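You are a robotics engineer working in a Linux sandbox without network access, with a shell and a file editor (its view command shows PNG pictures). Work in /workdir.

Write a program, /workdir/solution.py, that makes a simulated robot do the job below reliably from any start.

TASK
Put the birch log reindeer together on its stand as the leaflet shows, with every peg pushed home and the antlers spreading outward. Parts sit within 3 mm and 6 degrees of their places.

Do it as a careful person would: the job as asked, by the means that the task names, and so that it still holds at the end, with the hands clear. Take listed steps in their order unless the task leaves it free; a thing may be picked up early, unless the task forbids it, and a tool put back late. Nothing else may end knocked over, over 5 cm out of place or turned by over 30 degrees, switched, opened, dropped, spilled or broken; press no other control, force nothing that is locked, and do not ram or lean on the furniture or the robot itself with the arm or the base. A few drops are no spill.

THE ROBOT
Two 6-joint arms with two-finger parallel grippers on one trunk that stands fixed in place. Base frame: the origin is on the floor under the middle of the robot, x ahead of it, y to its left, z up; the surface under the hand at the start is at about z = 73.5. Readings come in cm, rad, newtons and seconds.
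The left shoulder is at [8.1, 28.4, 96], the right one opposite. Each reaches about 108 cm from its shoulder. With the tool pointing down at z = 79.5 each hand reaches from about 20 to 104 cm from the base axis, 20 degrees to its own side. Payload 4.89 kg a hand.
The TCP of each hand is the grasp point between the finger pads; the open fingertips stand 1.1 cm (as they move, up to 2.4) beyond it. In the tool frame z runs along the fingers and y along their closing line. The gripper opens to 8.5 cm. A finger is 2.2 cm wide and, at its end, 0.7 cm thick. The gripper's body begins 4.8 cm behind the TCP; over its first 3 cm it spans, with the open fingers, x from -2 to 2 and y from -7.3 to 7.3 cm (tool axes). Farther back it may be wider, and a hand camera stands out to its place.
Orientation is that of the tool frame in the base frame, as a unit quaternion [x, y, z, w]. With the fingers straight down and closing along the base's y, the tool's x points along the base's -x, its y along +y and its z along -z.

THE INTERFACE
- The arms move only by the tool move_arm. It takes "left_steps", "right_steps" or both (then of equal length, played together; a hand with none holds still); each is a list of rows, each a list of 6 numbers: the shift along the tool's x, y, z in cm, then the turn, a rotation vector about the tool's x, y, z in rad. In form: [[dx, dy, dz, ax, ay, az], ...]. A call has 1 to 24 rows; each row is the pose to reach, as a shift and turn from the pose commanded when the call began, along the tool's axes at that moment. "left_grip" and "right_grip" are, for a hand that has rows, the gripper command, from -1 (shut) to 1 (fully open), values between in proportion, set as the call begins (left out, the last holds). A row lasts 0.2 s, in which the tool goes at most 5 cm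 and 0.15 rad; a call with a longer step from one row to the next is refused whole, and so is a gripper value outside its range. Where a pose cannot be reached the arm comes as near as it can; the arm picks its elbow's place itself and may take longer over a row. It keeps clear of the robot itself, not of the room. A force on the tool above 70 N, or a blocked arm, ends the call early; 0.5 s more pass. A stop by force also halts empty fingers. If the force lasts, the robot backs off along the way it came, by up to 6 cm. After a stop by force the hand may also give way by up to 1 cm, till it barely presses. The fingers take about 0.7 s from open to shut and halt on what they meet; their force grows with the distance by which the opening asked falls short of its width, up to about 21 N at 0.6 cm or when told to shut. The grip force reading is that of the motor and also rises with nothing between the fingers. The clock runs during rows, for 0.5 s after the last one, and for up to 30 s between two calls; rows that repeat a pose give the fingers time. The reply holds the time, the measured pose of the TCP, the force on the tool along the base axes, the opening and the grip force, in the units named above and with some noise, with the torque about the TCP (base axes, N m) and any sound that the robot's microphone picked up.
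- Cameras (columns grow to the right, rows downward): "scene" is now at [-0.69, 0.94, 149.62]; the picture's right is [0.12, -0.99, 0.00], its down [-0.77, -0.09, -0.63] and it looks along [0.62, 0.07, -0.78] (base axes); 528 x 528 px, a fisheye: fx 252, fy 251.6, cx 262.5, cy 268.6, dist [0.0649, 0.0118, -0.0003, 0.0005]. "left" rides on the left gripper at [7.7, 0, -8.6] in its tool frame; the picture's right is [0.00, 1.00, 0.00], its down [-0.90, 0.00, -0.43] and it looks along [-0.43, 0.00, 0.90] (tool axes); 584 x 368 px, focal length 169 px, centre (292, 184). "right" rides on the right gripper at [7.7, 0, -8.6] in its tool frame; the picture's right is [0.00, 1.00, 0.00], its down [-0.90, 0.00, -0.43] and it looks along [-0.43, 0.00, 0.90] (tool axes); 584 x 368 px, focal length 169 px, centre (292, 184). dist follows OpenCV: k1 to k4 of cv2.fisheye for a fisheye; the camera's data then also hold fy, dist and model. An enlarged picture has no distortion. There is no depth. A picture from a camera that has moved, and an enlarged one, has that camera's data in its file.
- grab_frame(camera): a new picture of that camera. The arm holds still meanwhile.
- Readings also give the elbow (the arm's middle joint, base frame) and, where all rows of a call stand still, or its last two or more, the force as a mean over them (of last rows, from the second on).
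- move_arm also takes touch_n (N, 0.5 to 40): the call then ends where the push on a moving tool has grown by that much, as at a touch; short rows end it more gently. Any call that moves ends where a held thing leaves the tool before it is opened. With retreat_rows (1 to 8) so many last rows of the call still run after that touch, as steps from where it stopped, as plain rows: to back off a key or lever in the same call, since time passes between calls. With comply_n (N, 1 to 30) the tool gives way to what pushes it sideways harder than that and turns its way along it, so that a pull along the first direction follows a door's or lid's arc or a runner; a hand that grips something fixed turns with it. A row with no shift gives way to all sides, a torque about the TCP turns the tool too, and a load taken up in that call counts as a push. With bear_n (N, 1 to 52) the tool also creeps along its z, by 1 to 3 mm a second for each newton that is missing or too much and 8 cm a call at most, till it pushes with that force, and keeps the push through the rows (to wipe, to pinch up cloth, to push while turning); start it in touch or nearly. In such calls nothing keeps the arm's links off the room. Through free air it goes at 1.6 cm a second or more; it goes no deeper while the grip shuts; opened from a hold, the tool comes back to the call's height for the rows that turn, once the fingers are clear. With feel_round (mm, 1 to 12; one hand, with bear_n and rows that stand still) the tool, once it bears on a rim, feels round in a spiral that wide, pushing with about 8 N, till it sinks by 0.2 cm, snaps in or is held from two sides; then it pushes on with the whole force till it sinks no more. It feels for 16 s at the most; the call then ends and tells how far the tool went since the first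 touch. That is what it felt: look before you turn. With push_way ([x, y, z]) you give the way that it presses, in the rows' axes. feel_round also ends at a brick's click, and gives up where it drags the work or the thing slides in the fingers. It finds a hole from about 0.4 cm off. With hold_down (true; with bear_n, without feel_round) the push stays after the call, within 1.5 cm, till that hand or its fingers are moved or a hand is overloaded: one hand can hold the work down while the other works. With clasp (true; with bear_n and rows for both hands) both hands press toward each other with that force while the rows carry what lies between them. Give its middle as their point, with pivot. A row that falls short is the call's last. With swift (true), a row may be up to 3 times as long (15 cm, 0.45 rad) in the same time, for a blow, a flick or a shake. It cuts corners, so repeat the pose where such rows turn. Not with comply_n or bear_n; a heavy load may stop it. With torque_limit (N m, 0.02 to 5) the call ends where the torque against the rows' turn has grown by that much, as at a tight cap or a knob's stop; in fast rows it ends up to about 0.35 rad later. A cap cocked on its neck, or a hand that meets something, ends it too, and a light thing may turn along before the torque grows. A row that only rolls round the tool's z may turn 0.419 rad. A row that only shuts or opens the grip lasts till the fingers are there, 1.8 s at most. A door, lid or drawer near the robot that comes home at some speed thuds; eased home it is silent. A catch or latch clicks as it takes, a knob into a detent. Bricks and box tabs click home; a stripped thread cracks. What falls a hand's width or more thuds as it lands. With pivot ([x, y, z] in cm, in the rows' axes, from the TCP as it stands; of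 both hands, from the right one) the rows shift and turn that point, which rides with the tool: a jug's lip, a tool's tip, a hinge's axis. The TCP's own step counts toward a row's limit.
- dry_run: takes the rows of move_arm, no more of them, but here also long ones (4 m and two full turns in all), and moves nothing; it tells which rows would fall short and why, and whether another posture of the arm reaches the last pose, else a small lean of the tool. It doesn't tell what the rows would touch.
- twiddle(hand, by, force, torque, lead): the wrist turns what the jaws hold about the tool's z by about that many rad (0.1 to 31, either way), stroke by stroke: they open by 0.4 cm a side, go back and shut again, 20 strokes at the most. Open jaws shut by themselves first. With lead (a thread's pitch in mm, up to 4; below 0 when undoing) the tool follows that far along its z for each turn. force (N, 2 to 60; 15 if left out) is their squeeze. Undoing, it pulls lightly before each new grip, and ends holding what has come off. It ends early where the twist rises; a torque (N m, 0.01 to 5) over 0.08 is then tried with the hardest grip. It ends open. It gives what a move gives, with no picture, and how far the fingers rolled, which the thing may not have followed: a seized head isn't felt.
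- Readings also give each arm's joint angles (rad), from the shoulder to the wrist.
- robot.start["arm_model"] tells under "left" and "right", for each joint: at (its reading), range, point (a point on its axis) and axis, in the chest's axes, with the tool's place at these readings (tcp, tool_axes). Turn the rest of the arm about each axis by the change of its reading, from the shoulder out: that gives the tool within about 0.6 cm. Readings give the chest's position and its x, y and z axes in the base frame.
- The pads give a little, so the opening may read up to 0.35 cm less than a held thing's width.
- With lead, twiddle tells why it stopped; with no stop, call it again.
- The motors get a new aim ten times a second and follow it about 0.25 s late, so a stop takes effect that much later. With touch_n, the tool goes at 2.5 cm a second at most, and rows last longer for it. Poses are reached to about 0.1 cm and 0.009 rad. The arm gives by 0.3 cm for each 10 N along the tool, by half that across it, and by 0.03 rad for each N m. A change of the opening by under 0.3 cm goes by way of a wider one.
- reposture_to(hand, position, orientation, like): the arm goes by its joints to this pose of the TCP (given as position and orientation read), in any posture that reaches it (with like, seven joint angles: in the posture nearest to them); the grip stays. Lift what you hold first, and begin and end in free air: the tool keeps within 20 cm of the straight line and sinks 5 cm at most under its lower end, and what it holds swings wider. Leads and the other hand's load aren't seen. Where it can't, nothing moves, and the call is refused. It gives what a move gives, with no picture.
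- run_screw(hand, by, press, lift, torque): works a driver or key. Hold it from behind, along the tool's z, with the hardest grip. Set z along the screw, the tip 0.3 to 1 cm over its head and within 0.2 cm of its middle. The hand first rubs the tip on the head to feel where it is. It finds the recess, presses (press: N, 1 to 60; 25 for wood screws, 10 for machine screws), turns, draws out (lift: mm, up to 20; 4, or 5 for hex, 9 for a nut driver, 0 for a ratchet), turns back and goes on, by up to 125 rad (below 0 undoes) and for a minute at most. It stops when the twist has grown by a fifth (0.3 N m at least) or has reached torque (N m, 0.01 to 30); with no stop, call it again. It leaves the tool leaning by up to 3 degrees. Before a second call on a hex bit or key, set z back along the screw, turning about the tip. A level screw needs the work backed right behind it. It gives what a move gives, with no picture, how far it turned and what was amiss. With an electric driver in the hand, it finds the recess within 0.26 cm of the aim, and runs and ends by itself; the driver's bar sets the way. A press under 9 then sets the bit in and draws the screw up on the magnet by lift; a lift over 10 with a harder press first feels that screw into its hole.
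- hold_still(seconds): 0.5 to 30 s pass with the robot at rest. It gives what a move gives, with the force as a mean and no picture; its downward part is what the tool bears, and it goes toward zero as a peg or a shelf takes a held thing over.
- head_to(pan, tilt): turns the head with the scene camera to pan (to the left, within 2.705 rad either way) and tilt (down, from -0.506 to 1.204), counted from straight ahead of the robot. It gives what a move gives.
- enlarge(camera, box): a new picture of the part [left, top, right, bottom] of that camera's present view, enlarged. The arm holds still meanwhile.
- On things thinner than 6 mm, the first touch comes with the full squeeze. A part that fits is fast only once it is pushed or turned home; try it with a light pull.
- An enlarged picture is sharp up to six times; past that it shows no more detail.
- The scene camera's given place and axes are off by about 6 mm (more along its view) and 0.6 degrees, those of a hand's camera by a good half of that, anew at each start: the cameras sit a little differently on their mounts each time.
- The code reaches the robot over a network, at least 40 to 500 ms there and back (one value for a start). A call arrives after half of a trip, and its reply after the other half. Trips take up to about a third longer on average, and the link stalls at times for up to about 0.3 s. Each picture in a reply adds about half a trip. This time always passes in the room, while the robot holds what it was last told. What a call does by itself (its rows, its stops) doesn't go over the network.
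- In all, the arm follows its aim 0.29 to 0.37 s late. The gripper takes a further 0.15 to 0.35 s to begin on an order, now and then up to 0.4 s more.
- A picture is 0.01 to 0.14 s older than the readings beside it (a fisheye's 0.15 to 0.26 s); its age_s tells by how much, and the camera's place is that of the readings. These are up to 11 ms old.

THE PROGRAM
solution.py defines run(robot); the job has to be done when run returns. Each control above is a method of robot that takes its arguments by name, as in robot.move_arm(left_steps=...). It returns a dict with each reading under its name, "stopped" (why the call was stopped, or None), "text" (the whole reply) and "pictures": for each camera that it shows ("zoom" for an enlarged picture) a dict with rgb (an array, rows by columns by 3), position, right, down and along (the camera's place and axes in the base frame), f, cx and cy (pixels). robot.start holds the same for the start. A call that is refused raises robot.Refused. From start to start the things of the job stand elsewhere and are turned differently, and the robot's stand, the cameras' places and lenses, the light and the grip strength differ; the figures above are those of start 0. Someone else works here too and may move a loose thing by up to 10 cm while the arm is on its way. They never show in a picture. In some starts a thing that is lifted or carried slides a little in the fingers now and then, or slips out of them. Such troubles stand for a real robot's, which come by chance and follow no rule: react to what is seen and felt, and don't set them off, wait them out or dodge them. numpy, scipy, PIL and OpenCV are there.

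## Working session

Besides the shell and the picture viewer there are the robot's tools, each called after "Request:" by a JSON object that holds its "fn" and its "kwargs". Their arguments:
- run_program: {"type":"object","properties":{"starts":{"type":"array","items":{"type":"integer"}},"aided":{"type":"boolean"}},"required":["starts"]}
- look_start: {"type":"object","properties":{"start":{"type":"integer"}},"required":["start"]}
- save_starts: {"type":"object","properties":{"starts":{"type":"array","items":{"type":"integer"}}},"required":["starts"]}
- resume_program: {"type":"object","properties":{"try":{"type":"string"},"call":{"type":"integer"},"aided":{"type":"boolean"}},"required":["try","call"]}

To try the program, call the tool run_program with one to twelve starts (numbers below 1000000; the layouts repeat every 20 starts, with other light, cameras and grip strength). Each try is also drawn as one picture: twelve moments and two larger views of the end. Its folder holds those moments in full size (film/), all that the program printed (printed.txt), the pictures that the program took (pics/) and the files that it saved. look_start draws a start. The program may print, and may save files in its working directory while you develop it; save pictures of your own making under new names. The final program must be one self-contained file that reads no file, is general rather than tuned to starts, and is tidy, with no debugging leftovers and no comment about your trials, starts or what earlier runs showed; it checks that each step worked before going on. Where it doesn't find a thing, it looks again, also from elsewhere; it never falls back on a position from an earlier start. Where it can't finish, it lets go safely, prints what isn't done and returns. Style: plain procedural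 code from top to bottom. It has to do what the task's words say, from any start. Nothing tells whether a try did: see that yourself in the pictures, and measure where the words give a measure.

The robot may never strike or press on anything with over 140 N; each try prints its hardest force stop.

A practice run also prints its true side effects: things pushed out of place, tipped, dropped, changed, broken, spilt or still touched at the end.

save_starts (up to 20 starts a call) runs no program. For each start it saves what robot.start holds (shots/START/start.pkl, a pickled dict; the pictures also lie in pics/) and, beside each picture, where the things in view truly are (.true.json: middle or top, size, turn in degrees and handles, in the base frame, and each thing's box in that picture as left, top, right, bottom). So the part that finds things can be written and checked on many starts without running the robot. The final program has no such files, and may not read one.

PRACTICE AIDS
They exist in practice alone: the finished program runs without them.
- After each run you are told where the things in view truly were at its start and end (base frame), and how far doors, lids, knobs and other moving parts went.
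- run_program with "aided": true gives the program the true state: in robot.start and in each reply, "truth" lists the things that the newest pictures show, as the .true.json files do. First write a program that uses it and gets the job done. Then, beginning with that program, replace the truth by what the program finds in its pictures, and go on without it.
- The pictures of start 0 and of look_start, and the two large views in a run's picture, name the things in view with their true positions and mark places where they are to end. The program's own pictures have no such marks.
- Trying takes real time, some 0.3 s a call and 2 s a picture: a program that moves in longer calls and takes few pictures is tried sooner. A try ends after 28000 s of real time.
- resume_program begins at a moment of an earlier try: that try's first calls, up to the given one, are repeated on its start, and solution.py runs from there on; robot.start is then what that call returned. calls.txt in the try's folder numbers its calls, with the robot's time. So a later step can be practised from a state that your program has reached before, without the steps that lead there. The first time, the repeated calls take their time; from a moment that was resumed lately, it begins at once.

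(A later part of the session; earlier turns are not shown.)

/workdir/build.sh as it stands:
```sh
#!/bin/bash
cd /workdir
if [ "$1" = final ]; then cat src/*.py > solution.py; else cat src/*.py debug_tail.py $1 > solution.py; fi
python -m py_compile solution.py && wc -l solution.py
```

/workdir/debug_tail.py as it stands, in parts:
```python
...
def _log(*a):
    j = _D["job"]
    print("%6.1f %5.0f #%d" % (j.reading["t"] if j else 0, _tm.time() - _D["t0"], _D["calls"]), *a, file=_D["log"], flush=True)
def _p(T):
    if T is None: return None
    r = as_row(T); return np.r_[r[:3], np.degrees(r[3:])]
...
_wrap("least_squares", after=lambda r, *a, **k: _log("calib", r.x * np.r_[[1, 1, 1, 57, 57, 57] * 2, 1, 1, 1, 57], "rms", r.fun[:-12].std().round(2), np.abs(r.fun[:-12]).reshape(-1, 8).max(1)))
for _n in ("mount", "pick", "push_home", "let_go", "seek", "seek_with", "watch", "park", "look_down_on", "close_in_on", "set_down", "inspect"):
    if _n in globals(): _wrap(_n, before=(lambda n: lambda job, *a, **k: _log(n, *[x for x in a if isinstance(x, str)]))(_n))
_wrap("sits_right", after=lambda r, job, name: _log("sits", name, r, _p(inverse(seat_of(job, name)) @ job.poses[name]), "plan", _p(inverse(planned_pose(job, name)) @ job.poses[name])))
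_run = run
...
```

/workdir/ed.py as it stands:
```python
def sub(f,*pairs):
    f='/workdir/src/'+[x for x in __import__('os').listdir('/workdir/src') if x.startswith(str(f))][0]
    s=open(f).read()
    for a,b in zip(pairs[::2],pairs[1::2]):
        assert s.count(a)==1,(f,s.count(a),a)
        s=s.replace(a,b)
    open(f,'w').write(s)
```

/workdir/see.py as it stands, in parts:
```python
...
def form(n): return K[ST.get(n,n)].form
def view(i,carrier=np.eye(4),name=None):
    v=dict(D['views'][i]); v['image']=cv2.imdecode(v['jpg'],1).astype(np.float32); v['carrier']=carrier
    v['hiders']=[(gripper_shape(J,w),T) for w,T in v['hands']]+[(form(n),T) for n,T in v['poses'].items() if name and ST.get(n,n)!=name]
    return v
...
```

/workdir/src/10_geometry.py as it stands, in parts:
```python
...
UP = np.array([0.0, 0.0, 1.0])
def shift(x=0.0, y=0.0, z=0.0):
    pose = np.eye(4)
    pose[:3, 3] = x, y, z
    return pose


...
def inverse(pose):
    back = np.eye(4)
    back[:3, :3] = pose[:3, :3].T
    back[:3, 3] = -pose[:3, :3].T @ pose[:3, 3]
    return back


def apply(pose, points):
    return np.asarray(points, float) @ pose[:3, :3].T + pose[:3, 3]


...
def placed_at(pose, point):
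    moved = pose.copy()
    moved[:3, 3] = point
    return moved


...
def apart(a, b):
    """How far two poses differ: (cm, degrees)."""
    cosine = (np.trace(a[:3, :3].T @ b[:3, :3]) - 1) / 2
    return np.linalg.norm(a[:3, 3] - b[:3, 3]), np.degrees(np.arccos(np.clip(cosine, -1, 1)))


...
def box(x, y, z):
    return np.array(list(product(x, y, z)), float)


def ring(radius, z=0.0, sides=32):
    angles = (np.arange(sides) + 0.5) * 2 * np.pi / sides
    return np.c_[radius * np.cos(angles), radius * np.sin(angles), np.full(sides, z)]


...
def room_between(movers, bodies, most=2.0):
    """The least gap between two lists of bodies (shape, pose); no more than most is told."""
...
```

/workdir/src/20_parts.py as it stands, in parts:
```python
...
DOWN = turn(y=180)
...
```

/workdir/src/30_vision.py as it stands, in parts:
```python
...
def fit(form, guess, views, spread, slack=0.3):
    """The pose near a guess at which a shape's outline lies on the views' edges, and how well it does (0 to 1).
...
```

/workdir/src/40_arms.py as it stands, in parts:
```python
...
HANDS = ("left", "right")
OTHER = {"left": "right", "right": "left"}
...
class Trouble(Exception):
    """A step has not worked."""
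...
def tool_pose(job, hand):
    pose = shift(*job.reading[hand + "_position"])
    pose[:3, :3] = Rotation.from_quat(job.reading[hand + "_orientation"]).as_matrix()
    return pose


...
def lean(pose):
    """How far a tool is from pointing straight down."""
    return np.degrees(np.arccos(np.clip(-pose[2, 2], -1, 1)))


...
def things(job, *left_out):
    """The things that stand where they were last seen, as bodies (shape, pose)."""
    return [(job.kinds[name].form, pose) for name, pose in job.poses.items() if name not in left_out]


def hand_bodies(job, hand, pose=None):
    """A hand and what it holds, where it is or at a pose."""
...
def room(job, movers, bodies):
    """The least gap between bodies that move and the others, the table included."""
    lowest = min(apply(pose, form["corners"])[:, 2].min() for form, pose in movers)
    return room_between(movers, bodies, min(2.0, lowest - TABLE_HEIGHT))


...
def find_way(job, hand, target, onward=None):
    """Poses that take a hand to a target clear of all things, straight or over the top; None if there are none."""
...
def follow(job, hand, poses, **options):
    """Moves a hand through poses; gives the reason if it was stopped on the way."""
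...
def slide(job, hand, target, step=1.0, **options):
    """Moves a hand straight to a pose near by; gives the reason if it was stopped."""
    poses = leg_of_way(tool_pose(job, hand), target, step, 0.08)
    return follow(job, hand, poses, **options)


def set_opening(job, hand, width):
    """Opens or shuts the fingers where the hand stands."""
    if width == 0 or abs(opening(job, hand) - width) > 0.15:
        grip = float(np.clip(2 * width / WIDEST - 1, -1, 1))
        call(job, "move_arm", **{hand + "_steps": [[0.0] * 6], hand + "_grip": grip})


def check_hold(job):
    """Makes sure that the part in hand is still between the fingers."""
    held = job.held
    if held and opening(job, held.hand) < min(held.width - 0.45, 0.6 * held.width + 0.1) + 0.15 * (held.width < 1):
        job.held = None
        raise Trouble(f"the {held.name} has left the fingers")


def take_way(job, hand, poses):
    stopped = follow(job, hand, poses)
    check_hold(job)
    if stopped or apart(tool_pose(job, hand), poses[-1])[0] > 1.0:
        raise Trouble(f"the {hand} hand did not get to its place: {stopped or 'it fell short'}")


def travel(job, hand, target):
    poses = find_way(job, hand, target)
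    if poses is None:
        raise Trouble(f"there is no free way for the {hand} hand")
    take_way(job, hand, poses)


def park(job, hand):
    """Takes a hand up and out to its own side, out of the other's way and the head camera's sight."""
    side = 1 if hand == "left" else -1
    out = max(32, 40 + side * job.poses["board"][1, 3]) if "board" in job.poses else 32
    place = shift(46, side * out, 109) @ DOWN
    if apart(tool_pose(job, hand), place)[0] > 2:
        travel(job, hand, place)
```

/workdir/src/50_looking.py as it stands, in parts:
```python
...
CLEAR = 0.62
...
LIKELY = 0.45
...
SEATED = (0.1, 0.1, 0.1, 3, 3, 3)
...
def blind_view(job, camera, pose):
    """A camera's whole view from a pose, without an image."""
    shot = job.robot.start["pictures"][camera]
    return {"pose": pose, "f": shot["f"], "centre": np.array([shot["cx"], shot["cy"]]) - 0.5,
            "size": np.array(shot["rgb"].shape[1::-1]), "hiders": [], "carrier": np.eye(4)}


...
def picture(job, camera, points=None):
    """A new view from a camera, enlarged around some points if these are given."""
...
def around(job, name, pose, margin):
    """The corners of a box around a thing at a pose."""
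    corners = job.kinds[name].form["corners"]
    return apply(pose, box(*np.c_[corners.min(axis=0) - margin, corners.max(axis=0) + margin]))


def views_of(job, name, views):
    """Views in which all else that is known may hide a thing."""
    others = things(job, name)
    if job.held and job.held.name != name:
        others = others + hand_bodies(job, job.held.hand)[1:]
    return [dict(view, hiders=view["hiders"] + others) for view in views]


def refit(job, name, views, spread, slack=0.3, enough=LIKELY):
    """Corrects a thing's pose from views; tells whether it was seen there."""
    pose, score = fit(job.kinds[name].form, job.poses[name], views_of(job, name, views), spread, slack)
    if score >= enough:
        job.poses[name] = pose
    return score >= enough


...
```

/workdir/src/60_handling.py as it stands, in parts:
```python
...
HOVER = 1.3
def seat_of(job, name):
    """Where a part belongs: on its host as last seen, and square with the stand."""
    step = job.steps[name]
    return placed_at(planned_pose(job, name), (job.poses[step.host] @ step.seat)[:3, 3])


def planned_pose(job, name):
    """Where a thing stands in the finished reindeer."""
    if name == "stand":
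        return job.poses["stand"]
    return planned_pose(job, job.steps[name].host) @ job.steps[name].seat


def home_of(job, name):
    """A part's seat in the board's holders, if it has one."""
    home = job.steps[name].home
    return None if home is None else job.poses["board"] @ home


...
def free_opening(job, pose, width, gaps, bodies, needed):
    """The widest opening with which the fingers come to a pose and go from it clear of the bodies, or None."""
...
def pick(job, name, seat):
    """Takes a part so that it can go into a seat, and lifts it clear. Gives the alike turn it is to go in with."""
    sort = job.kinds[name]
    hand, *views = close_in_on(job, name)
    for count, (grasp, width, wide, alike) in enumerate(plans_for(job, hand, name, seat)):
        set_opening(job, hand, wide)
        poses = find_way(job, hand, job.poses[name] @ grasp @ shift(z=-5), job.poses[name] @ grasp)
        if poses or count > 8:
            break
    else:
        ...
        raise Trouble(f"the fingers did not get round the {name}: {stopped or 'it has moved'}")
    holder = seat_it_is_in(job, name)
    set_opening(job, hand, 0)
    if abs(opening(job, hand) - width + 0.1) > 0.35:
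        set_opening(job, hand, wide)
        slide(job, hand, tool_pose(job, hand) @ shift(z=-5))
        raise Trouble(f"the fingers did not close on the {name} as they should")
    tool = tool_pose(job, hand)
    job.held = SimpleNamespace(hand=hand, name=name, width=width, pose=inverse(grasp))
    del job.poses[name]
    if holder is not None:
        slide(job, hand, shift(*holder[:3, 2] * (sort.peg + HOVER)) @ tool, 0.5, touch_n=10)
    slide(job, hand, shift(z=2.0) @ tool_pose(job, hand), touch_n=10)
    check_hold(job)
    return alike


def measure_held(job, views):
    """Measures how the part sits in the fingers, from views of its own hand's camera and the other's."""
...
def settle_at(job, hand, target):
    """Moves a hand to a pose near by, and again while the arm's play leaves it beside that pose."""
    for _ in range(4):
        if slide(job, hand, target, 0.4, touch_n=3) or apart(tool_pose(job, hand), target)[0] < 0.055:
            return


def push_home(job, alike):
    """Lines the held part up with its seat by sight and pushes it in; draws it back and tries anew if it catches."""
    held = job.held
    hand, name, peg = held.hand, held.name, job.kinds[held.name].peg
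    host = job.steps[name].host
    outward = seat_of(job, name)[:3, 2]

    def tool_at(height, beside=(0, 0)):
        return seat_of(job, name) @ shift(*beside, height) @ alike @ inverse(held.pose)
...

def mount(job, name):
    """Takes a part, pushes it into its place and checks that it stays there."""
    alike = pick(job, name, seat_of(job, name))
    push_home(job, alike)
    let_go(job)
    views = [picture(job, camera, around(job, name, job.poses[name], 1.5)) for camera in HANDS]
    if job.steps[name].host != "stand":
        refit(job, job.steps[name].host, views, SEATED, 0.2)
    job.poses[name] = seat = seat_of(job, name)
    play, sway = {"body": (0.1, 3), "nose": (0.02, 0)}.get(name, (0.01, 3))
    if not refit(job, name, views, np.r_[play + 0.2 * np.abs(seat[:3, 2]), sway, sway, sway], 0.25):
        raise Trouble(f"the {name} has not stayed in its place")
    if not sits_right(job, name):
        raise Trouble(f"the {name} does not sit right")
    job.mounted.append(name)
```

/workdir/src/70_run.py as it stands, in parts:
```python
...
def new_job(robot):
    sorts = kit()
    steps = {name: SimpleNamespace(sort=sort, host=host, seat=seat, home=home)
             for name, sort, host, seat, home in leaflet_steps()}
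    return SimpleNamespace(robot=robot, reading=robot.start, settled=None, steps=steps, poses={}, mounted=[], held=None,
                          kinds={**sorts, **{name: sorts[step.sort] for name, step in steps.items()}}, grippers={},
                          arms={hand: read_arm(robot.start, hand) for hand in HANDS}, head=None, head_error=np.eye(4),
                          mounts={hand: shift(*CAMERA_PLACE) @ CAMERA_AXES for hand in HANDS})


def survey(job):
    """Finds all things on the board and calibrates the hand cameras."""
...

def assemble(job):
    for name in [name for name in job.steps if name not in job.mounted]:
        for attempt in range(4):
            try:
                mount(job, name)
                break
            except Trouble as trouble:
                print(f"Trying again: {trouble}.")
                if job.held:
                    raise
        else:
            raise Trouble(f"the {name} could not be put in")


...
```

```bash
cd /workdir && python - <<'E'
from ed import sub
sub(20,'spin @ shift(z=1.3) @ DOWN, 1.8','spin @ shift(z=1.5) @ DOWN, 1.8')
sub(50,
'''    pose, score = fit(job.kinds[name].form, job.poses[name], views_of(job, name, views), spread, slack)
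    if score >= enough:''','''    form, views = job.kinds[name].form, views_of(job, name, views)
    pose, score = fit(form, job.poses[name], views, spread, slack)
    if score < CLEAR + 0.05:
        wider = fit(form, job.poses[name], views, spread, 2.2 * slack)
        pose, score = wider if wider[1] > score + 0.03 else (pose, score)
    if score >= enough:''',
'''def watch(job, hand, bodies, hiders, own_eye=None):
    """Brings a hand to where its camera sees the most of some bodies from the side, across another eye's sight."""
    point = apply(bodies[0][1], [0, 0, 0])
''','''def watch(job, hand, seat, bodies, hiders, own_eye=None):
    """Brings a hand to where its camera sees a seat and the most of some bodies, across another eye's sight."""
    point = bodies[0][1][:3, 3]
''',
'''        view = blind_view(job, hand, pose @ job.mounts[hand])
        seen = 1.0
''','''        view = blind_view(job, hand, pose @ job.mounts[hand])
        seen = 1.0 if (inverse(seat) @ view["pose"])[2, 3] > 0 else 0.1
''',
'''        pose, score = best_fit''' if 0 else '''    for _, pose in sorted(offers, key=lambda offer: -offer[0])[:25]:''','''    for _, pose in sorted(offers, key=lambda offer: -offer[0]):''')
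E
python - <<'E'
s=open('/workdir/src/60_handling.py').read()
i=s.index('def push_home')
s=s[:i]+'''def push_home(job, seat, host=None):
    """Lines the held part up with a seat by sight and pushes it in; draws it back and tries anew if it catches.

    seat gives the seat's pose from what is known now. A host is measured at each look, as it has some play.
    """
    held = job.held
    hand, name, peg, outward = held.hand, held.name, job.kinds[held.name].peg, seat()[:3, 2]

    def tool_at(height, beside=(0, 0)):
        return seat() @ shift(*beside, height) @ held.alike @ inverse(held.pose)

    def part():
        return tool_pose(job, hand) @ held.pose @ inverse(held.alike)

    def height():
        return (inverse(seat()) @ part())[2, 3]

    def push_to(end, force, aside=0.0):
        start, way = tool_pose(job, hand), np.arange(0.1, max(height() - end, 0.1) + 0.05, 0.1)
        follow(job, hand, [shift(*aside - outward * depth) @ start for depth in way], touch_n=force)

    def look(may_have_slid=True):
        points = np.vstack([around(job, name, part(), 0.6), apply(seat(), box((-2, 2), (-2, 2), (-2, 0)))])
        views = [picture(job, camera, points) for camera in (hand, OTHER[hand])]
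        check_hold(job)
        if may_have_slid:
            measure_held(job, views)
        if host and not refit(job, host, views, SEATED, 0.2, LIKELY - 0.1):
            raise Trouble(f"the {host} is not where it was")

    def push_down():
        for beside in [(0, 0), (0, 0), *ring(0.07, sides=4)[:, :2]]:
            settle_at(job, hand, tool_at(peg + 0.25, beside))
            push_to(-0.3, 6.0)
            if height() < peg - 0.3:
                break
        look()

    def push_sideways():
        """Such a push would tip the reindeer before it is felt, so it goes by sight, and keeps the head straight."""
        settle_at(job, hand, tool_at(peg + 0.2))
        across = np.cross(UP, outward)
        for stage in (peg - 0.45, 0.5, -0.1, -0.1):
            astray = (planned_pose(job, name) - part())[:3, 3] @ across if host and stage <= 0.5 else 0.0
            push_to(stage, 2.0, np.clip(astray, -0.15, 0.15) * across)
            look(may_have_slid=stage > 0.5)
            if not 0.08 < height() < max(stage, 0.15) + 0.15:
                break

    travel(job, hand, tool_at(peg + HOVER + 0.7))
    own_hand, load = hand_bodies(job, hand)
    watch(job, OTHER[hand], seat(), [load] + ([(job.kinds[host].form, job.poses[host])] if host else []), [own_hand],
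          (tool_pose(job, hand) @ job.mounts[hand])[:3, 3])
    for _ in range(10):
        for _ in range(4):
            look()
            distance, twist = apart(tool_pose(job, hand), tool_at(peg + HOVER))
            if distance < 0.9 and twist < 3:
                break
            travel(job, hand, tool_at(peg + HOVER))
        if outward[2] > 0.5:
            push_down()
        else:
            push_sideways()
        if height() < 0.12:
            return
        slide(job, hand, shift(*outward * (peg + HOVER - height())) @ tool_pose(job, hand), 0.5)
        check_hold(job)
    raise Trouble(f"the {name} does not go in")


def let_go(job):
    """Opens the fingers as far as there is room and draws the hand back."""
    held = job.held
    tool = tool_pose(job, held.hand)
    wide = free_opening(job, tool, held.width, (0.8, 0.5), things(job), 0.1) or held.width + 0.6
    set_opening(job, held.hand, wide)
    job.poses[held.name], job.held = tool @ held.pose, None
    slide(job, held.hand, tool @ shift(z=-5.5), touch_n=5)


def set_down(job):
    """Lowers the part in hand onto a free spot of the board, turned as it was taken, and lets go."""
    held = job.held
    side = -1 if held.hand == "left" else 1
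    taken = held.taken @ inverse(held.pose) if lean(held.taken @ inverse(held.pose)) < 62 else tool_pose(job, held.hand)
    for x, y in product((22, 16, 28, 36), (0, -15, -8, 8)):
        tool = placed_at(taken, apply(job.poses["board"], [side * x, y, 0]))
        lowest = min(apply(pose, form["corners"])[:, 2].min() for form, pose in hand_bodies(job, held.hand, tool))
        tool = shift(z=job.poses["board"][2, 3] + 2.2 - lowest) @ tool
        if all(room_between(hand_bodies(job, held.hand, shift(z=-down) @ tool), things(job, "board"), 4) > 3 for down in (0, 2)) \\
                and room(job, hand_bodies(job, held.hand, tool), things(job)) > 1.9:
            poses = find_way(job, held.hand, tool)
            if poses:
                take_way(job, held.hand, poses)
                slide(job, held.hand, shift(z=-3.5) @ tool, 0.4, touch_n=3)
                break
    let_go(job)


def put_back(job):
    """Frees the hand: the part goes back into its holder if it has one, or else onto the board."""
    name = job.held.name
    try:
        if home_of(job, name) is None:
            return set_down(job)
        push_home(job, lambda: home_of(job, name))
        let_go(job)
    except Trouble as trouble:
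        print(f"While putting the {name} back: {trouble}.")
        if job.held:
            set_down(job)


def sits_right(job, name):
    """Whether both hand cameras, as they stand, show a part to be home on its host."""
    host, last = job.steps[name].host, job.poses[name]
    views = [picture(job, camera, around(job, name, seat_of(job, name), 1.5)) for camera in HANDS]
    if host != "stand":
        refit(job, host, views, SEATED, 0.2)
    job.poses[name] = seat = seat_of(job, name)
    play, sway = {"body": (0.1, 3), "nose": (0.02, 0)}.get(name, (0.01, 3))
    if not refit(job, name, views, np.r_[play + 0.2 * np.abs(seat[:3, 2]), sway, sway, sway], 0.25):
        job.poses[name] = last
        return False
    distance, twist = apart(job.poses[name], seat)
    return distance < 0.2 and twist < 6
'''
s=s.replace('''and lifts it clear. Gives the alike turn it is to go in with."""''','''and lifts it clear."""''')
s=s.replace('''pose=inverse(grasp))
    del job.poses[name]
''','''pose=inverse(grasp), alike=alike,
                               taken=job.poses.pop(name))
''').replace('''    check_hold(job)
    return alike
''','''    check_hold(job)
''')
open('/workdir/src/60_handling.py','w').write(s)
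s=open('/workdir/src/70_run.py').read()
i=s.index('def assemble')
s=s[:i]+'''def mount(job, name):
    """Takes a part, pushes it into its place and checks that it stays there."""
    pick(job, name, seat_of(job, name))
    job.shaken = True
    push_home(job, lambda: seat_of(job, name), job.steps[name].host)
    let_go(job)
    if not sits_right(job, name):
        raise Trouble(f"the {name} does not sit right")
    job.mounted.append(name)
    job.shaken = len(job.mounted) == len(job.steps)


def inspect(job):
    """Looks the reindeer over from the top down. A part that carries one which is home is home too."""
    borne = set()
    for name in reversed(list(job.mounted)):
        if name not in borne:
            seat = seat_of(job, name)
            watch(job, "left", seat, [(job.kinds[name].form, seat)], [])
            watch(job, "right", seat, [(job.kinds[name].form, seat)], [], (tool_pose(job, "left") @ job.mounts["left"])[:3, 3])
            if not sits_right(job, name):
                print(f"The {name} is no longer home.")
                job.mounted.remove(name)
                continue
        borne.update([other for other in job.steps if job.steps[other].sort == "leg"] if name == "body" else [job.steps[name].host])
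    job.shaken = False


def assemble(job):
    """Mounts the parts in the leaflet's order, and looks the work over after a setback and at the end."""
    setbacks = 0
    while job.shaken or len(job.mounted) < len(job.steps):
        try:
            if job.shaken:
                inspect(job)
            else:
                mount(job, next(name for name in job.steps if name not in job.mounted))
        except Trouble as trouble:
            setbacks += 1
            print(f"Setback: {trouble}.")
            if job.held:
                put_back(job)
            if setbacks == MOST_SETBACKS:
                raise Trouble("there have been too many setbacks") from trouble


def run(robot):
    job = new_job(robot)
    try:
        survey(job)
        assemble(job)
    except Trouble as trouble:
        print(f"Stopping: {trouble}.")
    for hand in HANDS:
        try:
            park(job, hand)
        except Trouble as trouble:
            print(f"Not parked: {trouble}.")
    missing = [name for name in job.steps if name not in job.mounted]
    print("Not done: " + ", ".join(missing) + "." if missing else "The reindeer is complete.")
'''
s=s.replace('held=None,\n','held=None,\n                          shaken=False,\n').replace('''the job


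''','''the job

MOST_SETBACKS = 8


''',1)
open('/workdir/src/70_run.py','w').write(s)
s=open('/workdir/debug_tail.py').read()
s=s.replace('"set_down", "inspect"','"set_down", "put_back", "inspect"').replace('''_log("sits", name, r, _p(''','''name in job.poses and _log("sits", name, r, _p(''')
open('/workdir/debug_tail.py','w').write(s)
E
./build.sh
```

```text
1595 solution.py
```

Request:
{"fn": "run_program", "kwargs": {"starts": [2,3,4,6,7,8,9,10], "aided": true}}

```text
start 2: the program ran to its end; ended at 669 s after 383 calls; force stops 0; side effects: none; picture: runs/022_start2/film.png
truly, at the start (base frame, cm): birch leg middle [54.6, -22.5, 79.0], turned -90.0 degrees; birch leg middle [54.6, -27.5, 79.0], turned -90.0 degrees; birch leg middle [54.6, -32.5, 79.0], turned -90.0 degrees; birch leg middle [54.6, -37.5, 79.0], turned -90.0 degrees; birch log body middle [40.6, 37.0, 77.4], turned 52.0 degrees; reindeer neck middle [44.8, -23.8, 76.6], turned -21.0 degrees; birch log head middle [34.4, -8.9, 76.0], turned -5.0 degrees; antler middle [38.4, -30.5, 78.3], turned 90.0 degrees; antler middle [42.7, -35.5, 78.3], turned -90.0 degrees; reindeer nose middle [40.5, 26.2, 76.7], turned 90.0 degrees; leaflet middle [72.9, -5.0, 87.7], turned -90.0 degrees; reindeer project board middle [54.3, -5.0, 75.6], turned -90.0 degrees; oval log stand middle [47.5, -5.0, 75.4], turned -90.0 degrees
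truly, at the end (base frame, cm): birch leg middle [48.7, -1.1, 79.4], turned -99.0 degrees; birch leg middle [48.6, -9.0, 79.4], turned -79.0 degrees; birch leg middle [46.4, -1.0, 79.4], turned -90.0 degrees; birch leg middle [46.3, -9.0, 79.4], turned -88.0 degrees; birch log body middle [43.1, 5.9, 76.4], turned 176.0 degrees; reindeer neck middle [44.8, -23.8, 76.6], turned -21.0 degrees; birch log head middle [34.4, -8.9, 76.0], turned -5.0 degrees; antler middle [38.4, -30.5, 78.3], turned 90.0 degrees; antler middle [42.7, -35.5, 78.3], turned -90.0 degrees; reindeer nose middle [40.5, 26.2, 76.7], turned 104.0 degrees
Setback: the leg 2 has left the fingers.
Setback: the right hand did not get to its place: stopped in row 1 (right hand): the held thing left the tool; the commanded pose is now the measured one.
Setback: the body has left the fingers.
Setback: the left hand has no way to take the body.
Setback: the left hand has no way to take the body.
Setback: the left hand has no way to take the body.
Setback: the left hand has no way to take the body.
Setback: the left hand has no way to take the body.
Stopping: there have been too many setbacks.
Not done: body, neck, head, first antler, second antler, nose.

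start 3: the program ran to its end; ended at 940 s after 624 calls; force stops 0; side effects: none; picture: runs/022_start3/film.png
truly, at the start (base frame, cm): birch leg middle [54.6, -22.5, 79.0], turned -90.0 degrees; birch leg middle [54.6, -27.5, 79.0], turned -90.0 degrees; birch leg middle [54.6, -32.5, 79.0], turned -90.0 degrees; birch leg middle [54.6, -37.5, 79.0], turned -90.0 degrees; birch log body middle [31.9, 29.4, 77.4], turned 106.0 degrees; reindeer neck middle [60.5, -42.8, 76.6], turned -151.0 degrees; birch log head middle [29.7, 15.6, 76.0], turned 153.0 degrees; antler middle [38.4, -30.5, 78.3], turned 90.0 degrees; antler middle [42.7, -35.5, 78.3], turned -90.0 degrees; reindeer nose middle [40.5, 26.2, 76.7], turned 90.0 degrees; leaflet middle [72.9, -5.0, 87.7], turned -90.0 degrees; reindeer project board middle [54.3, -5.0, 75.6], turned -90.0 degrees; oval log stand middle [47.5, -5.0, 75.4], turned -90.0 degrees; big lime striped ribbon spool middle [84.8, -64.0, 76.8], turned -90.0 degrees
truly, at the end (base frame, cm): birch leg middle [48.7, -1.0, 79.4], turned -87.0 degrees; birch leg middle [48.7, -9.0, 79.4], turned -90.0 degrees; birch leg middle [46.4, -1.0, 79.4], turned -78.0 degrees; birch leg middle [46.4, -9.0, 79.4], turned -86.0 degrees; birch log body middle [47.5, -5.4, 85.4], turned -90.0 degrees; reindeer neck middle [47.5, -0.8, 87.8], turned -90.0 degrees; birch log head middle [47.5, -0.3, 90.6], turned -90.0 degrees; antler middle [44.7, -2.0, 94.8], turned 90.0 degrees; antler middle [50.4, -1.9, 94.8], turned -90.0 degrees; reindeer nose middle [47.5, 2.9, 90.3], turned -5.0 degrees
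Setback: the nose does not sit right.
The first antler is no longer home.
The reindeer is complete.

start 4: the program ran to its end; ended at 807 s after 545 calls; force stops 0; side effects: none; picture: runs/022_start4/film.png
truly, at the start (base frame, cm): birch leg middle [49.5, -12.5, 79.0], turned -90.0 degrees; birch leg middle [49.5, -17.5, 79.0], turned -90.0 degrees; birch leg middle [49.5, -22.5, 79.0], turned -90.0 degrees; birch leg middle [49.5, -27.5, 79.0], turned -90.0 degrees; birch log body middle [46.2, 40.4, 77.4], turned -91.0 degrees; reindeer neck middle [59.0, -29.6, 76.6], turned 179.0 degrees; birch log head middle [27.5, 17.9, 76.0], turned -164.0 degrees; antler middle [33.4, -20.5, 78.3], turned 90.0 degrees; antler middle [37.7, -25.5, 78.3], turned -90.0 degrees; leaflet middle [67.9, 5.0, 87.7], turned -90.0 degrees; reindeer project board middle [49.3, 5.0, 75.6], turned -90.0 degrees; oval log stand middle [42.6, 5.0, 75.4], turned -90.0 degrees
truly, at the end (base frame, cm): birch leg middle [43.7, 9.0, 79.4], turned -91.0 degrees; birch leg middle [43.7, 1.0, 79.4], turned -90.0 degrees; birch leg middle [41.4, 9.0, 79.4], turned -89.0 degrees; birch leg middle [41.4, 1.0, 79.4], turned -91.0 degrees; birch log body middle [42.6, 4.7, 85.4], turned -91.0 degrees; reindeer neck middle [42.6, 9.3, 87.8], turned 180.0 degrees; birch log head middle [42.6, 9.8, 90.6], turned -88.0 degrees; antler middle [39.8, 8.1, 94.8], turned 92.0 degrees; antler middle [45.5, 8.3, 94.8], turned -88.0 degrees; reindeer nose middle [42.4, 13.0, 90.3], turned 144.0 degrees
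Setback: the neck is not where it was.
The reindeer is complete.

start 6: the program ran to its end; ended at 771 s after 512 calls; force stops 0; side effects: none; picture: runs/022_start6/film.png
truly, at the start (base frame, cm): birch leg middle [49.6, -12.5, 79.0], turned -90.0 degrees; birch leg middle [49.6, -17.5, 79.0], turned -90.0 degrees; birch leg middle [49.6, -22.5, 79.0], turned -90.0 degrees; birch leg middle [49.6, -27.5, 79.0], turned -90.0 degrees; birch log body middle [53.1, 34.6, 77.4], turned 121.0 degrees; reindeer neck middle [31.0, 17.9, 76.6], turned 127.0 degrees; birch log head middle [28.3, -3.9, 76.0], turned 166.0 degrees; antler middle [33.4, -20.5, 78.3], turned 90.0 degrees; antler middle [37.7, -25.5, 78.3], turned -90.0 degrees; leaflet middle [67.9, 5.0, 87.7], turned -90.0 degrees; big lime striped ribbon spool middle [79.8, -54.0, 76.8], turned -90.0 degrees; reindeer project board middle [49.3, 5.0, 75.6], turned -90.0 degrees; oval log stand middle [42.5, 5.0, 75.4], turned -90.0 degrees
truly, at the end (base frame, cm): birch leg middle [43.7, 9.0, 79.4], turned -89.0 degrees; birch leg middle [43.7, 1.0, 79.4], turned -89.0 degrees; birch leg middle [41.4, 9.0, 79.4], turned -91.0 degrees; birch leg middle [41.4, 1.0, 79.4], turned -89.0 degrees; birch log body middle [42.6, 4.5, 85.4], turned -90.0 degrees; reindeer neck middle [42.6, 9.2, 87.8], turned 1.0 degrees; birch log head middle [42.6, 9.7, 90.6], turned -89.0 degrees; antler middle [39.8, 8.0, 94.8], turned 91.0 degrees; antler middle [45.4, 8.1, 94.8], turned -89.0 degrees; reindeer nose middle [42.5, 12.9, 90.3], turned 155.0 degrees
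The reindeer is complete.

start 7: the program ran to its end; ended at 724 s after 461 calls; force stops 0; side effects: none; picture: runs/022_start7/film.png
truly, at the start (base frame, cm): birch leg middle [49.6, -7.5, 79.0], turned -90.0 degrees; birch leg middle [49.6, -12.5, 79.0], turned -90.0 degrees; birch leg middle [49.6, -17.5, 79.0], turned -90.0 degrees; birch leg middle [49.6, -22.5, 79.0], turned -90.0 degrees; birch log body middle [54.1, 39.4, 77.4], turned 118.0 degrees; reindeer neck middle [51.0, -27.1, 76.6], turned -80.0 degrees; birch log head middle [38.3, 34.0, 76.0], turned 86.0 degrees; antler middle [33.4, -15.5, 78.3], turned 90.0 degrees; antler middle [37.7, -20.5, 78.3], turned -90.0 degrees; leaflet middle [67.9, 10.0, 87.7], turned -90.0 degrees; reindeer project board middle [49.3, 10.0, 75.6], turned -90.0 degrees; oval log stand middle [42.5, 10.0, 75.4], turned -90.0 degrees
truly, at the end (base frame, cm): birch leg middle [43.7, 14.0, 79.4], turned -90.0 degrees; birch leg middle [43.7, 6.0, 79.4], turned -91.0 degrees; birch leg middle [41.4, 14.0, 79.4], turned -89.0 degrees; birch leg middle [41.4, 6.0, 79.4], turned -91.0 degrees; birch log body middle [42.6, 9.6, 85.4], turned -90.0 degrees; reindeer neck middle [42.5, 14.3, 87.8], turned 3.0 degrees; birch log head middle [42.5, 14.8, 90.6], turned -87.0 degrees; antler middle [39.8, 13.0, 94.8], turned 93.0 degrees; antler middle [45.4, 13.4, 94.8], turned -87.0 degrees; reindeer nose middle [42.3, 18.0, 90.3], turned 163.0 degrees; oval log stand middle [42.5, 10.0, 75.4], turned -90.0 degrees; reindeer project board middle [49.3, 10.0, 75.6], turned -90.0 degrees; leaflet middle [67.9, 10.0, 87.7], turned -90.0 degrees
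Setback: the left hand finds no place to watch from.
Setback: the left hand finds no place to watch from.
Setback: the left hand finds no place to watch from.
Setback: the left hand finds no place to watch from.
Setback: the left hand finds no place to watch from.
Setback: the left hand finds no place to watch from.
Setback: the left hand finds no place to watch from.
Setback: the left hand finds no place to watch from.
Stopping: there have been too many setbacks.
Not parked: there is no free way for the left hand.
The reindeer is complete.

start 8: the program ran to its end; ended at 814 s after 508 calls; force stops 0; side effects: none; picture: runs/022_start8/film.png
truly, at the start (base frame, cm): birch leg middle [49.5, -12.5, 79.0], turned -90.0 degrees; birch leg middle [49.5, -17.5, 79.0], turned -90.0 degrees; birch leg middle [49.5, -22.5, 79.0], turned -90.0 degrees; birch leg middle [49.5, -27.5, 79.0], turned -90.0 degrees; birch log body middle [35.5, 25.0, 77.4], turned -65.0 degrees; reindeer neck middle [27.0, -13.2, 76.6], turned 124.0 degrees; birch log head middle [29.3, 7.2, 76.0], turned -15.0 degrees; antler middle [33.4, -20.5, 78.3], turned 90.0 degrees; antler middle [37.7, -25.5, 78.3], turned -90.0 degrees; leaflet middle [67.9, 5.0, 87.7], turned -90.0 degrees; reindeer project board middle [49.3, 5.0, 75.6], turned -90.0 degrees; oval log stand middle [42.6, 5.0, 75.4], turned -90.0 degrees; big lime striped ribbon spool middle [79.8, -54.0, 76.8], turned -90.0 degrees
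truly, at the end (base frame, cm): birch leg middle [43.7, 9.0, 79.4], turned -91.0 degrees; birch leg middle [43.7, 1.0, 79.4], turned -87.0 degrees; birch leg middle [41.4, 9.0, 79.4], turned -88.0 degrees; birch leg middle [41.4, 1.0, 79.4], turned -90.0 degrees; birch log body middle [42.6, 4.6, 85.4], turned -90.0 degrees; reindeer neck middle [42.6, 9.3, 87.8], turned 179.0 degrees; birch log head middle [42.6, 9.8, 90.6], turned -90.0 degrees; antler middle [39.7, 8.2, 94.8], turned 90.0 degrees; antler middle [45.4, 8.2, 94.8], turned -90.0 degrees; reindeer nose middle [42.5, 13.0, 90.3], turned 160.0 degrees
The reindeer is complete.

start 9: the program ran to its end; ended at 1013 s after 703 calls; force stops 0; side effects: none; picture: runs/022_start9/film.png
truly, at the start (base frame, cm): birch leg middle [49.5, -17.5, 79.0], turned -90.0 degrees; birch leg middle [49.5, -22.5, 79.0], turned -90.0 degrees; birch leg middle [49.5, -27.5, 79.0], turned -90.0 degrees; birch leg middle [49.5, -32.5, 79.0], turned -90.0 degrees; birch log body middle [54.8, 30.6, 77.4], turned -33.0 degrees; reindeer neck middle [45.8, -21.2, 76.6], turned 88.0 degrees; birch log head middle [26.4, -2.5, 76.0], turned 67.0 degrees; antler middle [33.4, -25.5, 78.3], turned 90.0 degrees; antler middle [37.7, -30.5, 78.3], turned -90.0 degrees; leaflet middle [67.9, 0.0, 87.7], turned -90.0 degrees; big lime striped ribbon spool middle [79.8, -59.0, 76.8], turned -90.0 degrees; reindeer project board middle [49.3, 0.0, 75.6], turned -90.0 degrees; oval log stand middle [42.5, 0.0, 75.4], turned -90.0 degrees
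truly, at the end (base frame, cm): birch leg middle [43.7, 4.0, 79.4], turned -91.0 degrees; birch leg middle [43.7, -4.0, 79.4], turned -92.0 degrees; birch leg middle [41.4, 4.0, 79.4], turned -89.0 degrees; birch leg middle [41.4, -4.0, 79.4], turned -89.0 degrees; birch log body middle [42.5, -0.4, 85.4], turned -90.0 degrees; reindeer neck middle [42.5, 4.3, 87.8], turned 90.0 degrees; birch log head middle [42.5, 4.8, 90.6], turned -89.0 degrees; antler middle [39.7, 3.2, 94.8], turned 91.0 degrees; antler middle [45.3, 3.2, 94.8], turned -89.0 degrees; reindeer nose middle [42.5, 8.0, 90.3], turned 159.0 degrees
Setback: the head does not go in.
The reindeer is complete.

start 10: the program ran to its end; ended at 901 s after 481 calls; force stops 0; side effects: none; picture: runs/022_start10/film.png
truly, at the start (base frame, cm): birch leg middle [49.5, -7.5, 79.0], turned -90.0 degrees; birch leg middle [49.5, -12.5, 79.0], turned -90.0 degrees; birch leg middle [49.5, -17.5, 79.0], turned -90.0 degrees; birch leg middle [49.5, -22.5, 79.0], turned -90.0 degrees; birch log body middle [48.4, 42.1, 77.4], turned 153.0 degrees; reindeer neck middle [39.8, -16.1, 76.6], turned 8.0 degrees; birch log head middle [32.2, 6.9, 76.0], turned 84.0 degrees; antler middle [33.4, -15.5, 78.3], turned 90.0 degrees; antler middle [37.7, -20.5, 78.3], turned -90.0 degrees; reindeer nose middle [35.6, 41.2, 76.7], turned 90.0 degrees; leaflet middle [67.9, 10.0, 87.7], turned -90.0 degrees; reindeer project board middle [49.3, 10.0, 75.6], turned -90.0 degrees; oval log stand middle [42.6, 10.0, 75.4], turned -90.0 degrees
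truly, at the end (base frame, cm): birch leg middle [43.6, 14.0, 79.4], turned -90.0 degrees; birch leg middle [43.7, 6.0, 79.4], turned -90.0 degrees; birch leg middle [41.3, 14.0, 79.4], turned -89.0 degrees; birch leg middle [41.4, 6.0, 79.4], turned -90.0 degrees; birch log body middle [42.5, 9.7, 85.4], turned -90.0 degrees; reindeer neck middle [42.5, 14.3, 87.8], turned 89.0 degrees; birch log head middle [42.5, 14.8, 90.6], turned -93.0 degrees; antler middle [39.6, 13.4, 94.8], turned 87.0 degrees; antler middle [45.3, 13.0, 94.8], turned -93.0 degrees; reindeer nose middle [42.7, 18.0, 90.3], turned 160.0 degrees; oval log stand middle [42.5, 10.0, 75.4], turned -90.0 degrees; reindeer project board middle [49.3, 10.0, 75.6], turned -90.0 degrees; leaflet middle [67.9, 10.0, 87.7], turned -90.0 degrees
Setback: the left hand finds no place to watch from.
Setback: the left hand finds no place to watch from.
Setback: the left hand finds no place to watch from.
Setback: the left hand finds no place to watch from.
Setback: the left hand finds no place to watch from.
Setback: the left hand finds no place to watch from.
Setback: the left hand finds no place to watch from.
Setback: the left hand finds no place to watch from.
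Stopping: there have been too many setbacks.
Not parked: there is no free way for the left hand.
The reindeer is complete.
```

```bash
cd /workdir; cat > sm <<'E'
#!/bin/bash
for r in /workdir/runs/$1*; do echo $(basename $r) $(grep -c ' sits .* True' $r/log.txt) ok; grep -h '!!\| sits .* False\|end$' $r/log.txt | sed 's/  */ /g; s/\[ /[/g; s/ \]/]/g; s/ plan.*//' | cut -c1-170; done
E
chmod +x sm; ./sm 022
```

```text
022_start10 10 ok
 872.7 1351 #479 !! watch the left hand finds no place to watch from
 872.7 1354 #479 !! watch the left hand finds no place to watch from
 872.7 1357 #479 !! watch the left hand finds no place to watch from
 872.7 1359 #479 !! watch the left hand finds no place to watch from
 872.7 1362 #479 !! watch the left hand finds no place to watch from
 872.7 1364 #479 !! watch the left hand finds no place to watch from
 872.7 1367 #479 !! watch the left hand finds no place to watch from
 872.7 1369 #479 !! watch the left hand finds no place to watch from
 872.7 1369 #479 !! park there is no free way for the left hand
 901.0 1389 #481 end
022_start2 8 ok
 219.5 398 #138 !! pick the leg 2 has left the fingers
 220.7 400 #140 !! look_down_on the right hand did not get to its place: stopped in row 1 (right hand): the held thing left the tool; the commanded pose is now the measur
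 496.1 832 #327 !! push_home the body has left the fingers
 560.6 968 #369 !! pick the left hand has no way to take the body
 582.7 1007 #372 !! pick the left hand has no way to take the body
 604.0 1045 #375 !! pick the left hand has no way to take the body
 624.9 1082 #378 !! pick the left hand has no way to take the body
 646.2 1118 #381 !! pick the left hand has no way to take the body
 669.1 1133 #383 end
022_start3 15 ok
 730.6 1217 #489 sits nose False [-0.12 0.23 -0.08 0.09 -0.27 0.58]
 730.6 1217 #489 !! mount the nose does not sit right
 758.0 1247 #504 sits first antler False [0.01 0. 0.05 -3.54 4.56 1.68]
 939.8 1530 #624 end
022_start4 14 ok
 526.5 901 #344 !! push_home the neck is not where it was
 806.8 1378 #545 end
022_start6 13 ok
 770.7 1287 #512 end
022_start7 10 ok
 700.5 1168 #459 !! watch the left hand finds no place to watch from
 700.5 1170 #459 !! watch the left hand finds no place to watch from
 700.5 1173 #459 !! watch the left hand finds no place to watch from
 700.5 1174 #459 !! watch the left hand finds no place to watch from
 700.5 1177 #459 !! watch the left hand finds no place to watch from
 700.5 1179 #459 !! watch the left hand finds no place to watch from
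 700.5 1181 #459 !! watch the left hand finds no place to watch from
 700.5 1184 #459 !! watch the left hand finds no place to watch from
 700.5 1184 #459 !! park there is no free way for the left hand
 724.1 1198 #461 end
022_start8 13 ok
 813.7 1321 #508 end
022_start9 14 ok
 727.9 1494 #514 !! push_home the head does not go in
1012.8 1937 #703 end
```

```bash
cd /workdir && f() { sed 's/STOP stopped in row \([0-9]*\) ([a-z ]*):\(.\{30\}\).*/STOP \1\2/; s/ F \[[^]]*\]//' | cut -d' ' -f2,4-; }; ./lg 022_start2 'mount leg 2' all | head -48 | f; echo ......;  ./lg 022_start2 'mount body' all | f | grep -v 'park' | head -75
```

```text
193.2 #120 mount leg 2
193.2 #120 pick leg 2
193.2 #120 close_in_on leg 2
193.2 #120 park left
197.7 #122 move left 12 {} [45.93 34.99 108.93 0.11 -0.34 0.11] w 8.52 
197.7 #122 look_down_on right
200.7 #124 move right 10 {} [55.58 -27.36 89.97 -0.11 0.11 0.23] w 3.24 
201.9 #126 fit38 leg [34] 0.68 [54.55 -27.49 75.99 -0.05 -0.1 -90.1] d [-0.03 0.01 0. -0.1 -0.03 -0.07]
201.9 #127 fit39 neck [35] 0.67 [44.79 -23.77 75.39 -0. -0. -111.98] d [0.03 0.01 0. -0. -0. 0.04]
201.9 #127 fit40 neck [35] 0.67 [44.79 -23.77 75.39 -0. -0. -112.02] d [0.03 0.01 0. -0. -0. 0.]
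205.4 #128 move right 1 {'right_grip': -0.10588235294117643} [55.58 -27.34 89.97 -0.11 0.11 0.23] w 3.85 
206.9 #130 move right 2 {} [54.57 -27.55 87.05 -0.11 0.11 0.23] w 3.85 
208.1 #132 fit41 leg [36] 0.69 [54.54 -27.49 75.99 -0.05 -0.1 -90.11] d [-0.01 0.01 0. -0. -0. -0.01]
208.1 #132 fit42 leg [34, 36] 0.69 [54.53 -27.49 76.04 0.07 -0.24 -90.64] d [-0.01 0. 0.04 -0.01 -0.17 -0.53]
211.7 #133 move right 8 {'touch_n': 5} [54.35 -27.48 82.13 -0.11 -0.34 -0.8] w 3.85 
213.1 #135 fit43 leg [37] 0.78 [54.5 -27.48 76.04 0.07 -0.24 -90.63] d [-0.03 0.01 -0. 0. -0. 0.]
213.1 #135 fit44 leg [34, 37] 0.72 [54.55 -27.48 75.97 -0. -0.11 -90.94] d [0.01 0.01 -0.07 0.03 0.13 -0.3]
215.5 #136 move right 1 {'right_grip': -1.0} [54.35 -27.48 82.14 -0.11 -0.34 -0.8] w 1.62 
217.9 #137 move right 8 {'touch_n': 10} [54.53 -27.5 84.52 -0.11 -0.34 -0.8] w 1.62 
219.5 #138 move right 3 {'touch_n': 10} [54.45 -27.56 86.47 -0.11 -0.34 -0.8] w 0.01 
219.5 #138 !! pick the leg 2 has left the fingers
219.5 #138 mount leg 2
219.5 #138 pick leg 2
219.5 #138 close_in_on leg 2
219.5 #138 park left
219.5 #138 look_down_on right
220.7 #140 move right 7 {} [54.45 -27.56 86.48 -0.11 -0.34 -0.8] w 0.01 STOP 1 the held thing left the tool;
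220.7 #140 !! look_down_on the right hand did not get to its place: stopped in row 1 (right hand): the held thing left the tool; the commanded pose is now the measured one
220.7 #140 mount leg 2
220.7 #140 pick leg 2
220.7 #140 close_in_on leg 2
220.7 #140 park left
220.7 #140 look_down_on right
223.2 #142 move right 7 {} [49.8 -9.23 90.37 0. -0.11 -0.8] w 0.01 
224.3 #144 fit45 leg [38] 0.20 [49.1 -8.94 76.32 0.55 -0.13 -89.87] d [0.36 0.05 0. 0.1 -0.63 -0.04]
224.3 #144 fit46 leg [38] 0.19 [49.1 -8.94 76.32 0.54 -0.18 -89.9] d [0.36 0.04 0. 0.06 -0.66 -0.06]
224.3 #144 seek_with leg 2 right
224.3 #146 rec none leg 2 40 [43.53 5.7 75.24]
224.3 #147 rec none leg 2 41 [39.27 -2.04 75.24]
224.3 #147 park left
224.3 #147 look_down_on right
229.6 #148 move right 1 {} [49.72 -8.89 90.28 0. -0.11 -0.8] w 0.01 
230.8 #150 fit47 leg [42] 0.20 [49.09 -8.96 76.32 0.95 -0.42 -89.8] d [0.35 0.03 0. 0.17 -1.07 0.04]
230.8 #150 fit48 leg [42] 0.20 [49.09 -8.96 76.32 0.78 -0.52 -89.84] d [0.35 0.03 0. -0. -1.03 -0.]
230.8 #150 park left
230.8 #150 look_down_on right
234.0 #152 move right 7 {} [55.42 -27.56 90.1 -0.11 0. -0.8] w 0.01 
235.2 #154 fit49 leg [43] 0.68 [54.6 -27.45 75.99 -0.05 -0.06 -90.07] d [0.02 0.05 0. -0.07 -0.01 -0.04]
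......
459.9 #309 mount body
459.9 #309 pick body
459.9 #309 close_in_on body
465.0 #311 move right 14 {} [45.88 -44.78 109.3 -0.11 -0.11 -0.11] w 3.25 
465.0 #311 look_down_on left
468.5 #313 move left 12 {} [41.16 36.19 87.37 0.12 -0.12 -40.13] w 8.52 
469.7 #315 fit89 body [75] 0.64 [40.38 36.73 74.39 -0. -0. 52.] d [-0.04 -0.04 -2.1 0. 0. 0.]
474.2 #316 move left 1 {'left_grip': 0.7882352941176471} [41.18 36.16 87.38 0.12 0. -40.13] w 7.61 
477.4 #318 move left 11 {} [40.3 36.71 82.35 -0.28 0.14 -127.69] w 7.61 
478.6 #320 fit90 body [76] 0.73 [40.38 36.73 74.39 -0. -0. 52.04] d [-0. 0.01 -0. -0. -0. 0.05]
478.6 #320 fit91 body [75, 76] 0.79 [40.43 36.69 74.38 -1.09 -0.6 52.02] d [0.06 -0.04 -0.01 -0.69 -0.98 0.02]
482.6 #321 move left 8 {'touch_n': 5} [40.45 36.6 77.15 0.85 -1.14 -128.04] w 7.61 
483.8 #323 fit92 body [77] 0.82 [40.43 36.68 74.38 -1.09 -0.6 51.98] d [-0. -0. 0. -0. 0. -0.04]
483.8 #323 fit93 body [75, 77] 0.81 [40.44 36.68 74.38 -1.14 -0.61 52.] d [0. -0.01 -0. -0.05 -0.03 -0.02]
487.0 #324 move left 1 {'left_grip': -1.0} [40.45 36.61 77.18 0.71 -1.28 -128.04] w 5.35 
488.6 #325 move left 3 {'touch_n': 10} [40.43 36.72 79.17 0.85 -1.42 -128.04] w 5.35 
488.6 #325 push_home stand
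496.1 #327 move left 20 {} [44.54 11.34 88.41 0.11 -1.26 -3.9] w 0.01 STOP 20 the held thing left the tool;
496.1 #327 !! push_home the body has left the fingers
496.1 #327 inspect
496.1 #327 watch left
498.7 #329 move left 6 {} [29.86 7.16 86.21 -0. 0.23 39.99] w 0.01 
498.7 #329 watch right
502.2 #331 move right 10 {} [52.48 -31.38 86.45 -0. -0.23 20.15] w 3.25 
503.4 #334 fit94 leg [78, 79] 0.77 [46.33 -8.99 76.36 0.02 -0. -91.1] d [0. 0.01 0.04 0.18 0.46 -0.39]
503.4 #334 sits leg 4 True [-0.01 0. 0.04 -0.47 0.17 -0.39] plan [-0.01 0. 0.04 -0.47 0.17 -0.39]
503.4 #334 watch left
506.9 #336 move left 5 {} [36.9 20.07 86.33 -0.23 0. 20.15] w 0.01 
506.9 #336 watch right
509.2 #338 move right 4 {} [44.34 -23.93 86.14 -0.23 0.34 -0.11] w 3.25 
510.4 #341 fit95 leg [80, 81] 0.69 [46.43 -1.01 76.41 0.31 0.26 -91.91] d [-0. -0.01 0.11 0.53 0.44 -1.19]
510.4 #341 sits leg 3 True [0.01 -0. 0.11 -0.45 0.51 -1.19] plan [0.01 -0. 0.11 -0.45 0.51 -1.19]
510.4 #341 watch left
513.5 #343 move left 3 {} [38.66 11.98 86.11 0.12 -0.12 19.7] w 0.01 
513.5 #343 watch right
515.6 #345 move right 3 {} [38.95 -30.16 85.92 -0.12 -0.12 -19.92] w 3.25 
516.7 #348 fit96 leg [82, 83] 0.73 [48.64 -9.01 76.38 -0.25 -0.25 -90.17] d [0.01 0.02 0.04 -0.16 0.49 0.54]
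516.7 #348 sits leg 2 True [-0.02 0.01 0.04 -0.49 -0.16 0.54] plan [-0.02 0.01 0.04 -0.49 -0.16 0.54]
516.7 #348 watch left
519.8 #350 move left 3 {} [39.08 19.73 86.75 0.23 -0.12 20.15] w 0.01 
519.8 #350 watch right
521.8 #352 move right 3 {} [38.85 -21.57 86.83 0. 0.12 -20.28] w 3.25 
523.0 #355 fit97 leg [84, 85] 0.75 [48.73 -1.05 76.39 0.22 0.21 -90.58] d [0. -0.02 0.07 0.44 0.47 0.13]
523.0 #355 sits leg 1 True [0.02 0. 0.07 -0.47 0.43 0.13] plan [0.02 0. 0.07 -0.47 0.43 0.13]
523.0 #355 mount body
523.0 #355 pick body
523.0 #355 close_in_on body
527.2 #357 move left 10 {} [46.06 35.18 108.86 -0.34 0. -0.11] w 0.01 
527.2 #357 look_down_on right
529.7 #359 move right 7 {} [48.54 -5.32 95.52 0. 0.23 -20.28] w 3.25 
530.9 #361 fit98 body [86] 0.17 [47.07 -5.02 82.32 -2.4 0.74 -90.28] d [-0.41 -0.02 0. -0.88 2.49 0.42]
530.9 #361 fit99 body [86] 0.21 [46.51 -4.89 82.32 -1.31 2.37 -91.19] d [-0.97 0.1 -0. 0.85 2.82 -0.49]
536.2 #363 move right 14 {} [45.87 -45.03 108.88 -0.11 -0.46 -0.] w 3.25 
536.2 #363 seek_with body scene
536.2 #365 fit100 body [88] 0.78 [43.92 8.38 77.83 -6.58 -159.04 80.99] d [1.21 2.36 1.28 0. 0. 0.]
536.2 #365 look_down_on left
559.5 #367 move left 12 {} [44.54 6.78 87.55 0.23 0.11 0.] w 0.01 
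560.6 #369 fit101 body [89] 0.84 [43.63 8.29 78.14 125.85 -4.82 -2.1] d [-0.17 1.61 1.54 0. 0. 0.]
560.6 #369 !! pick the left hand has no way to take the body
560.6 #369 mount body
560.6 #369 pick body
560.6 #369 close_in_on body
560.6 #369 look_down_on left
581.5 #370 move left 1 {} [44.65 6.61 87.89 0.11 0.11 0.] w 0.01 
582.7 #372 fit102 body [90] 0.83 [43.63 8.3 78.21 -6.03 -158.67 80.76] d [0.12 1.71 1.31 0. 0. 0.]
582.7 #372 !! pick the left hand has no way to take the body
582.7 #372 mount body
582.7 #372 pick body
582.7 #372 close_in_on body
582.7 #372 look_down_on left
602.8 #373 move left 1 {} [44.46 6.59 87.86 0.11 0.11 0.] w 0.01 
604.0 #375 fit103 body [91] 0.84 [43.63 8.29 78.18 -5.96 -158.65 80.66] d [0.13 1.68 1.2 0. 0. 0.]
604.0 #375 !! pick the left hand has no way to take the body
604.0 #375 mount body
604.0 #375 pick body
```

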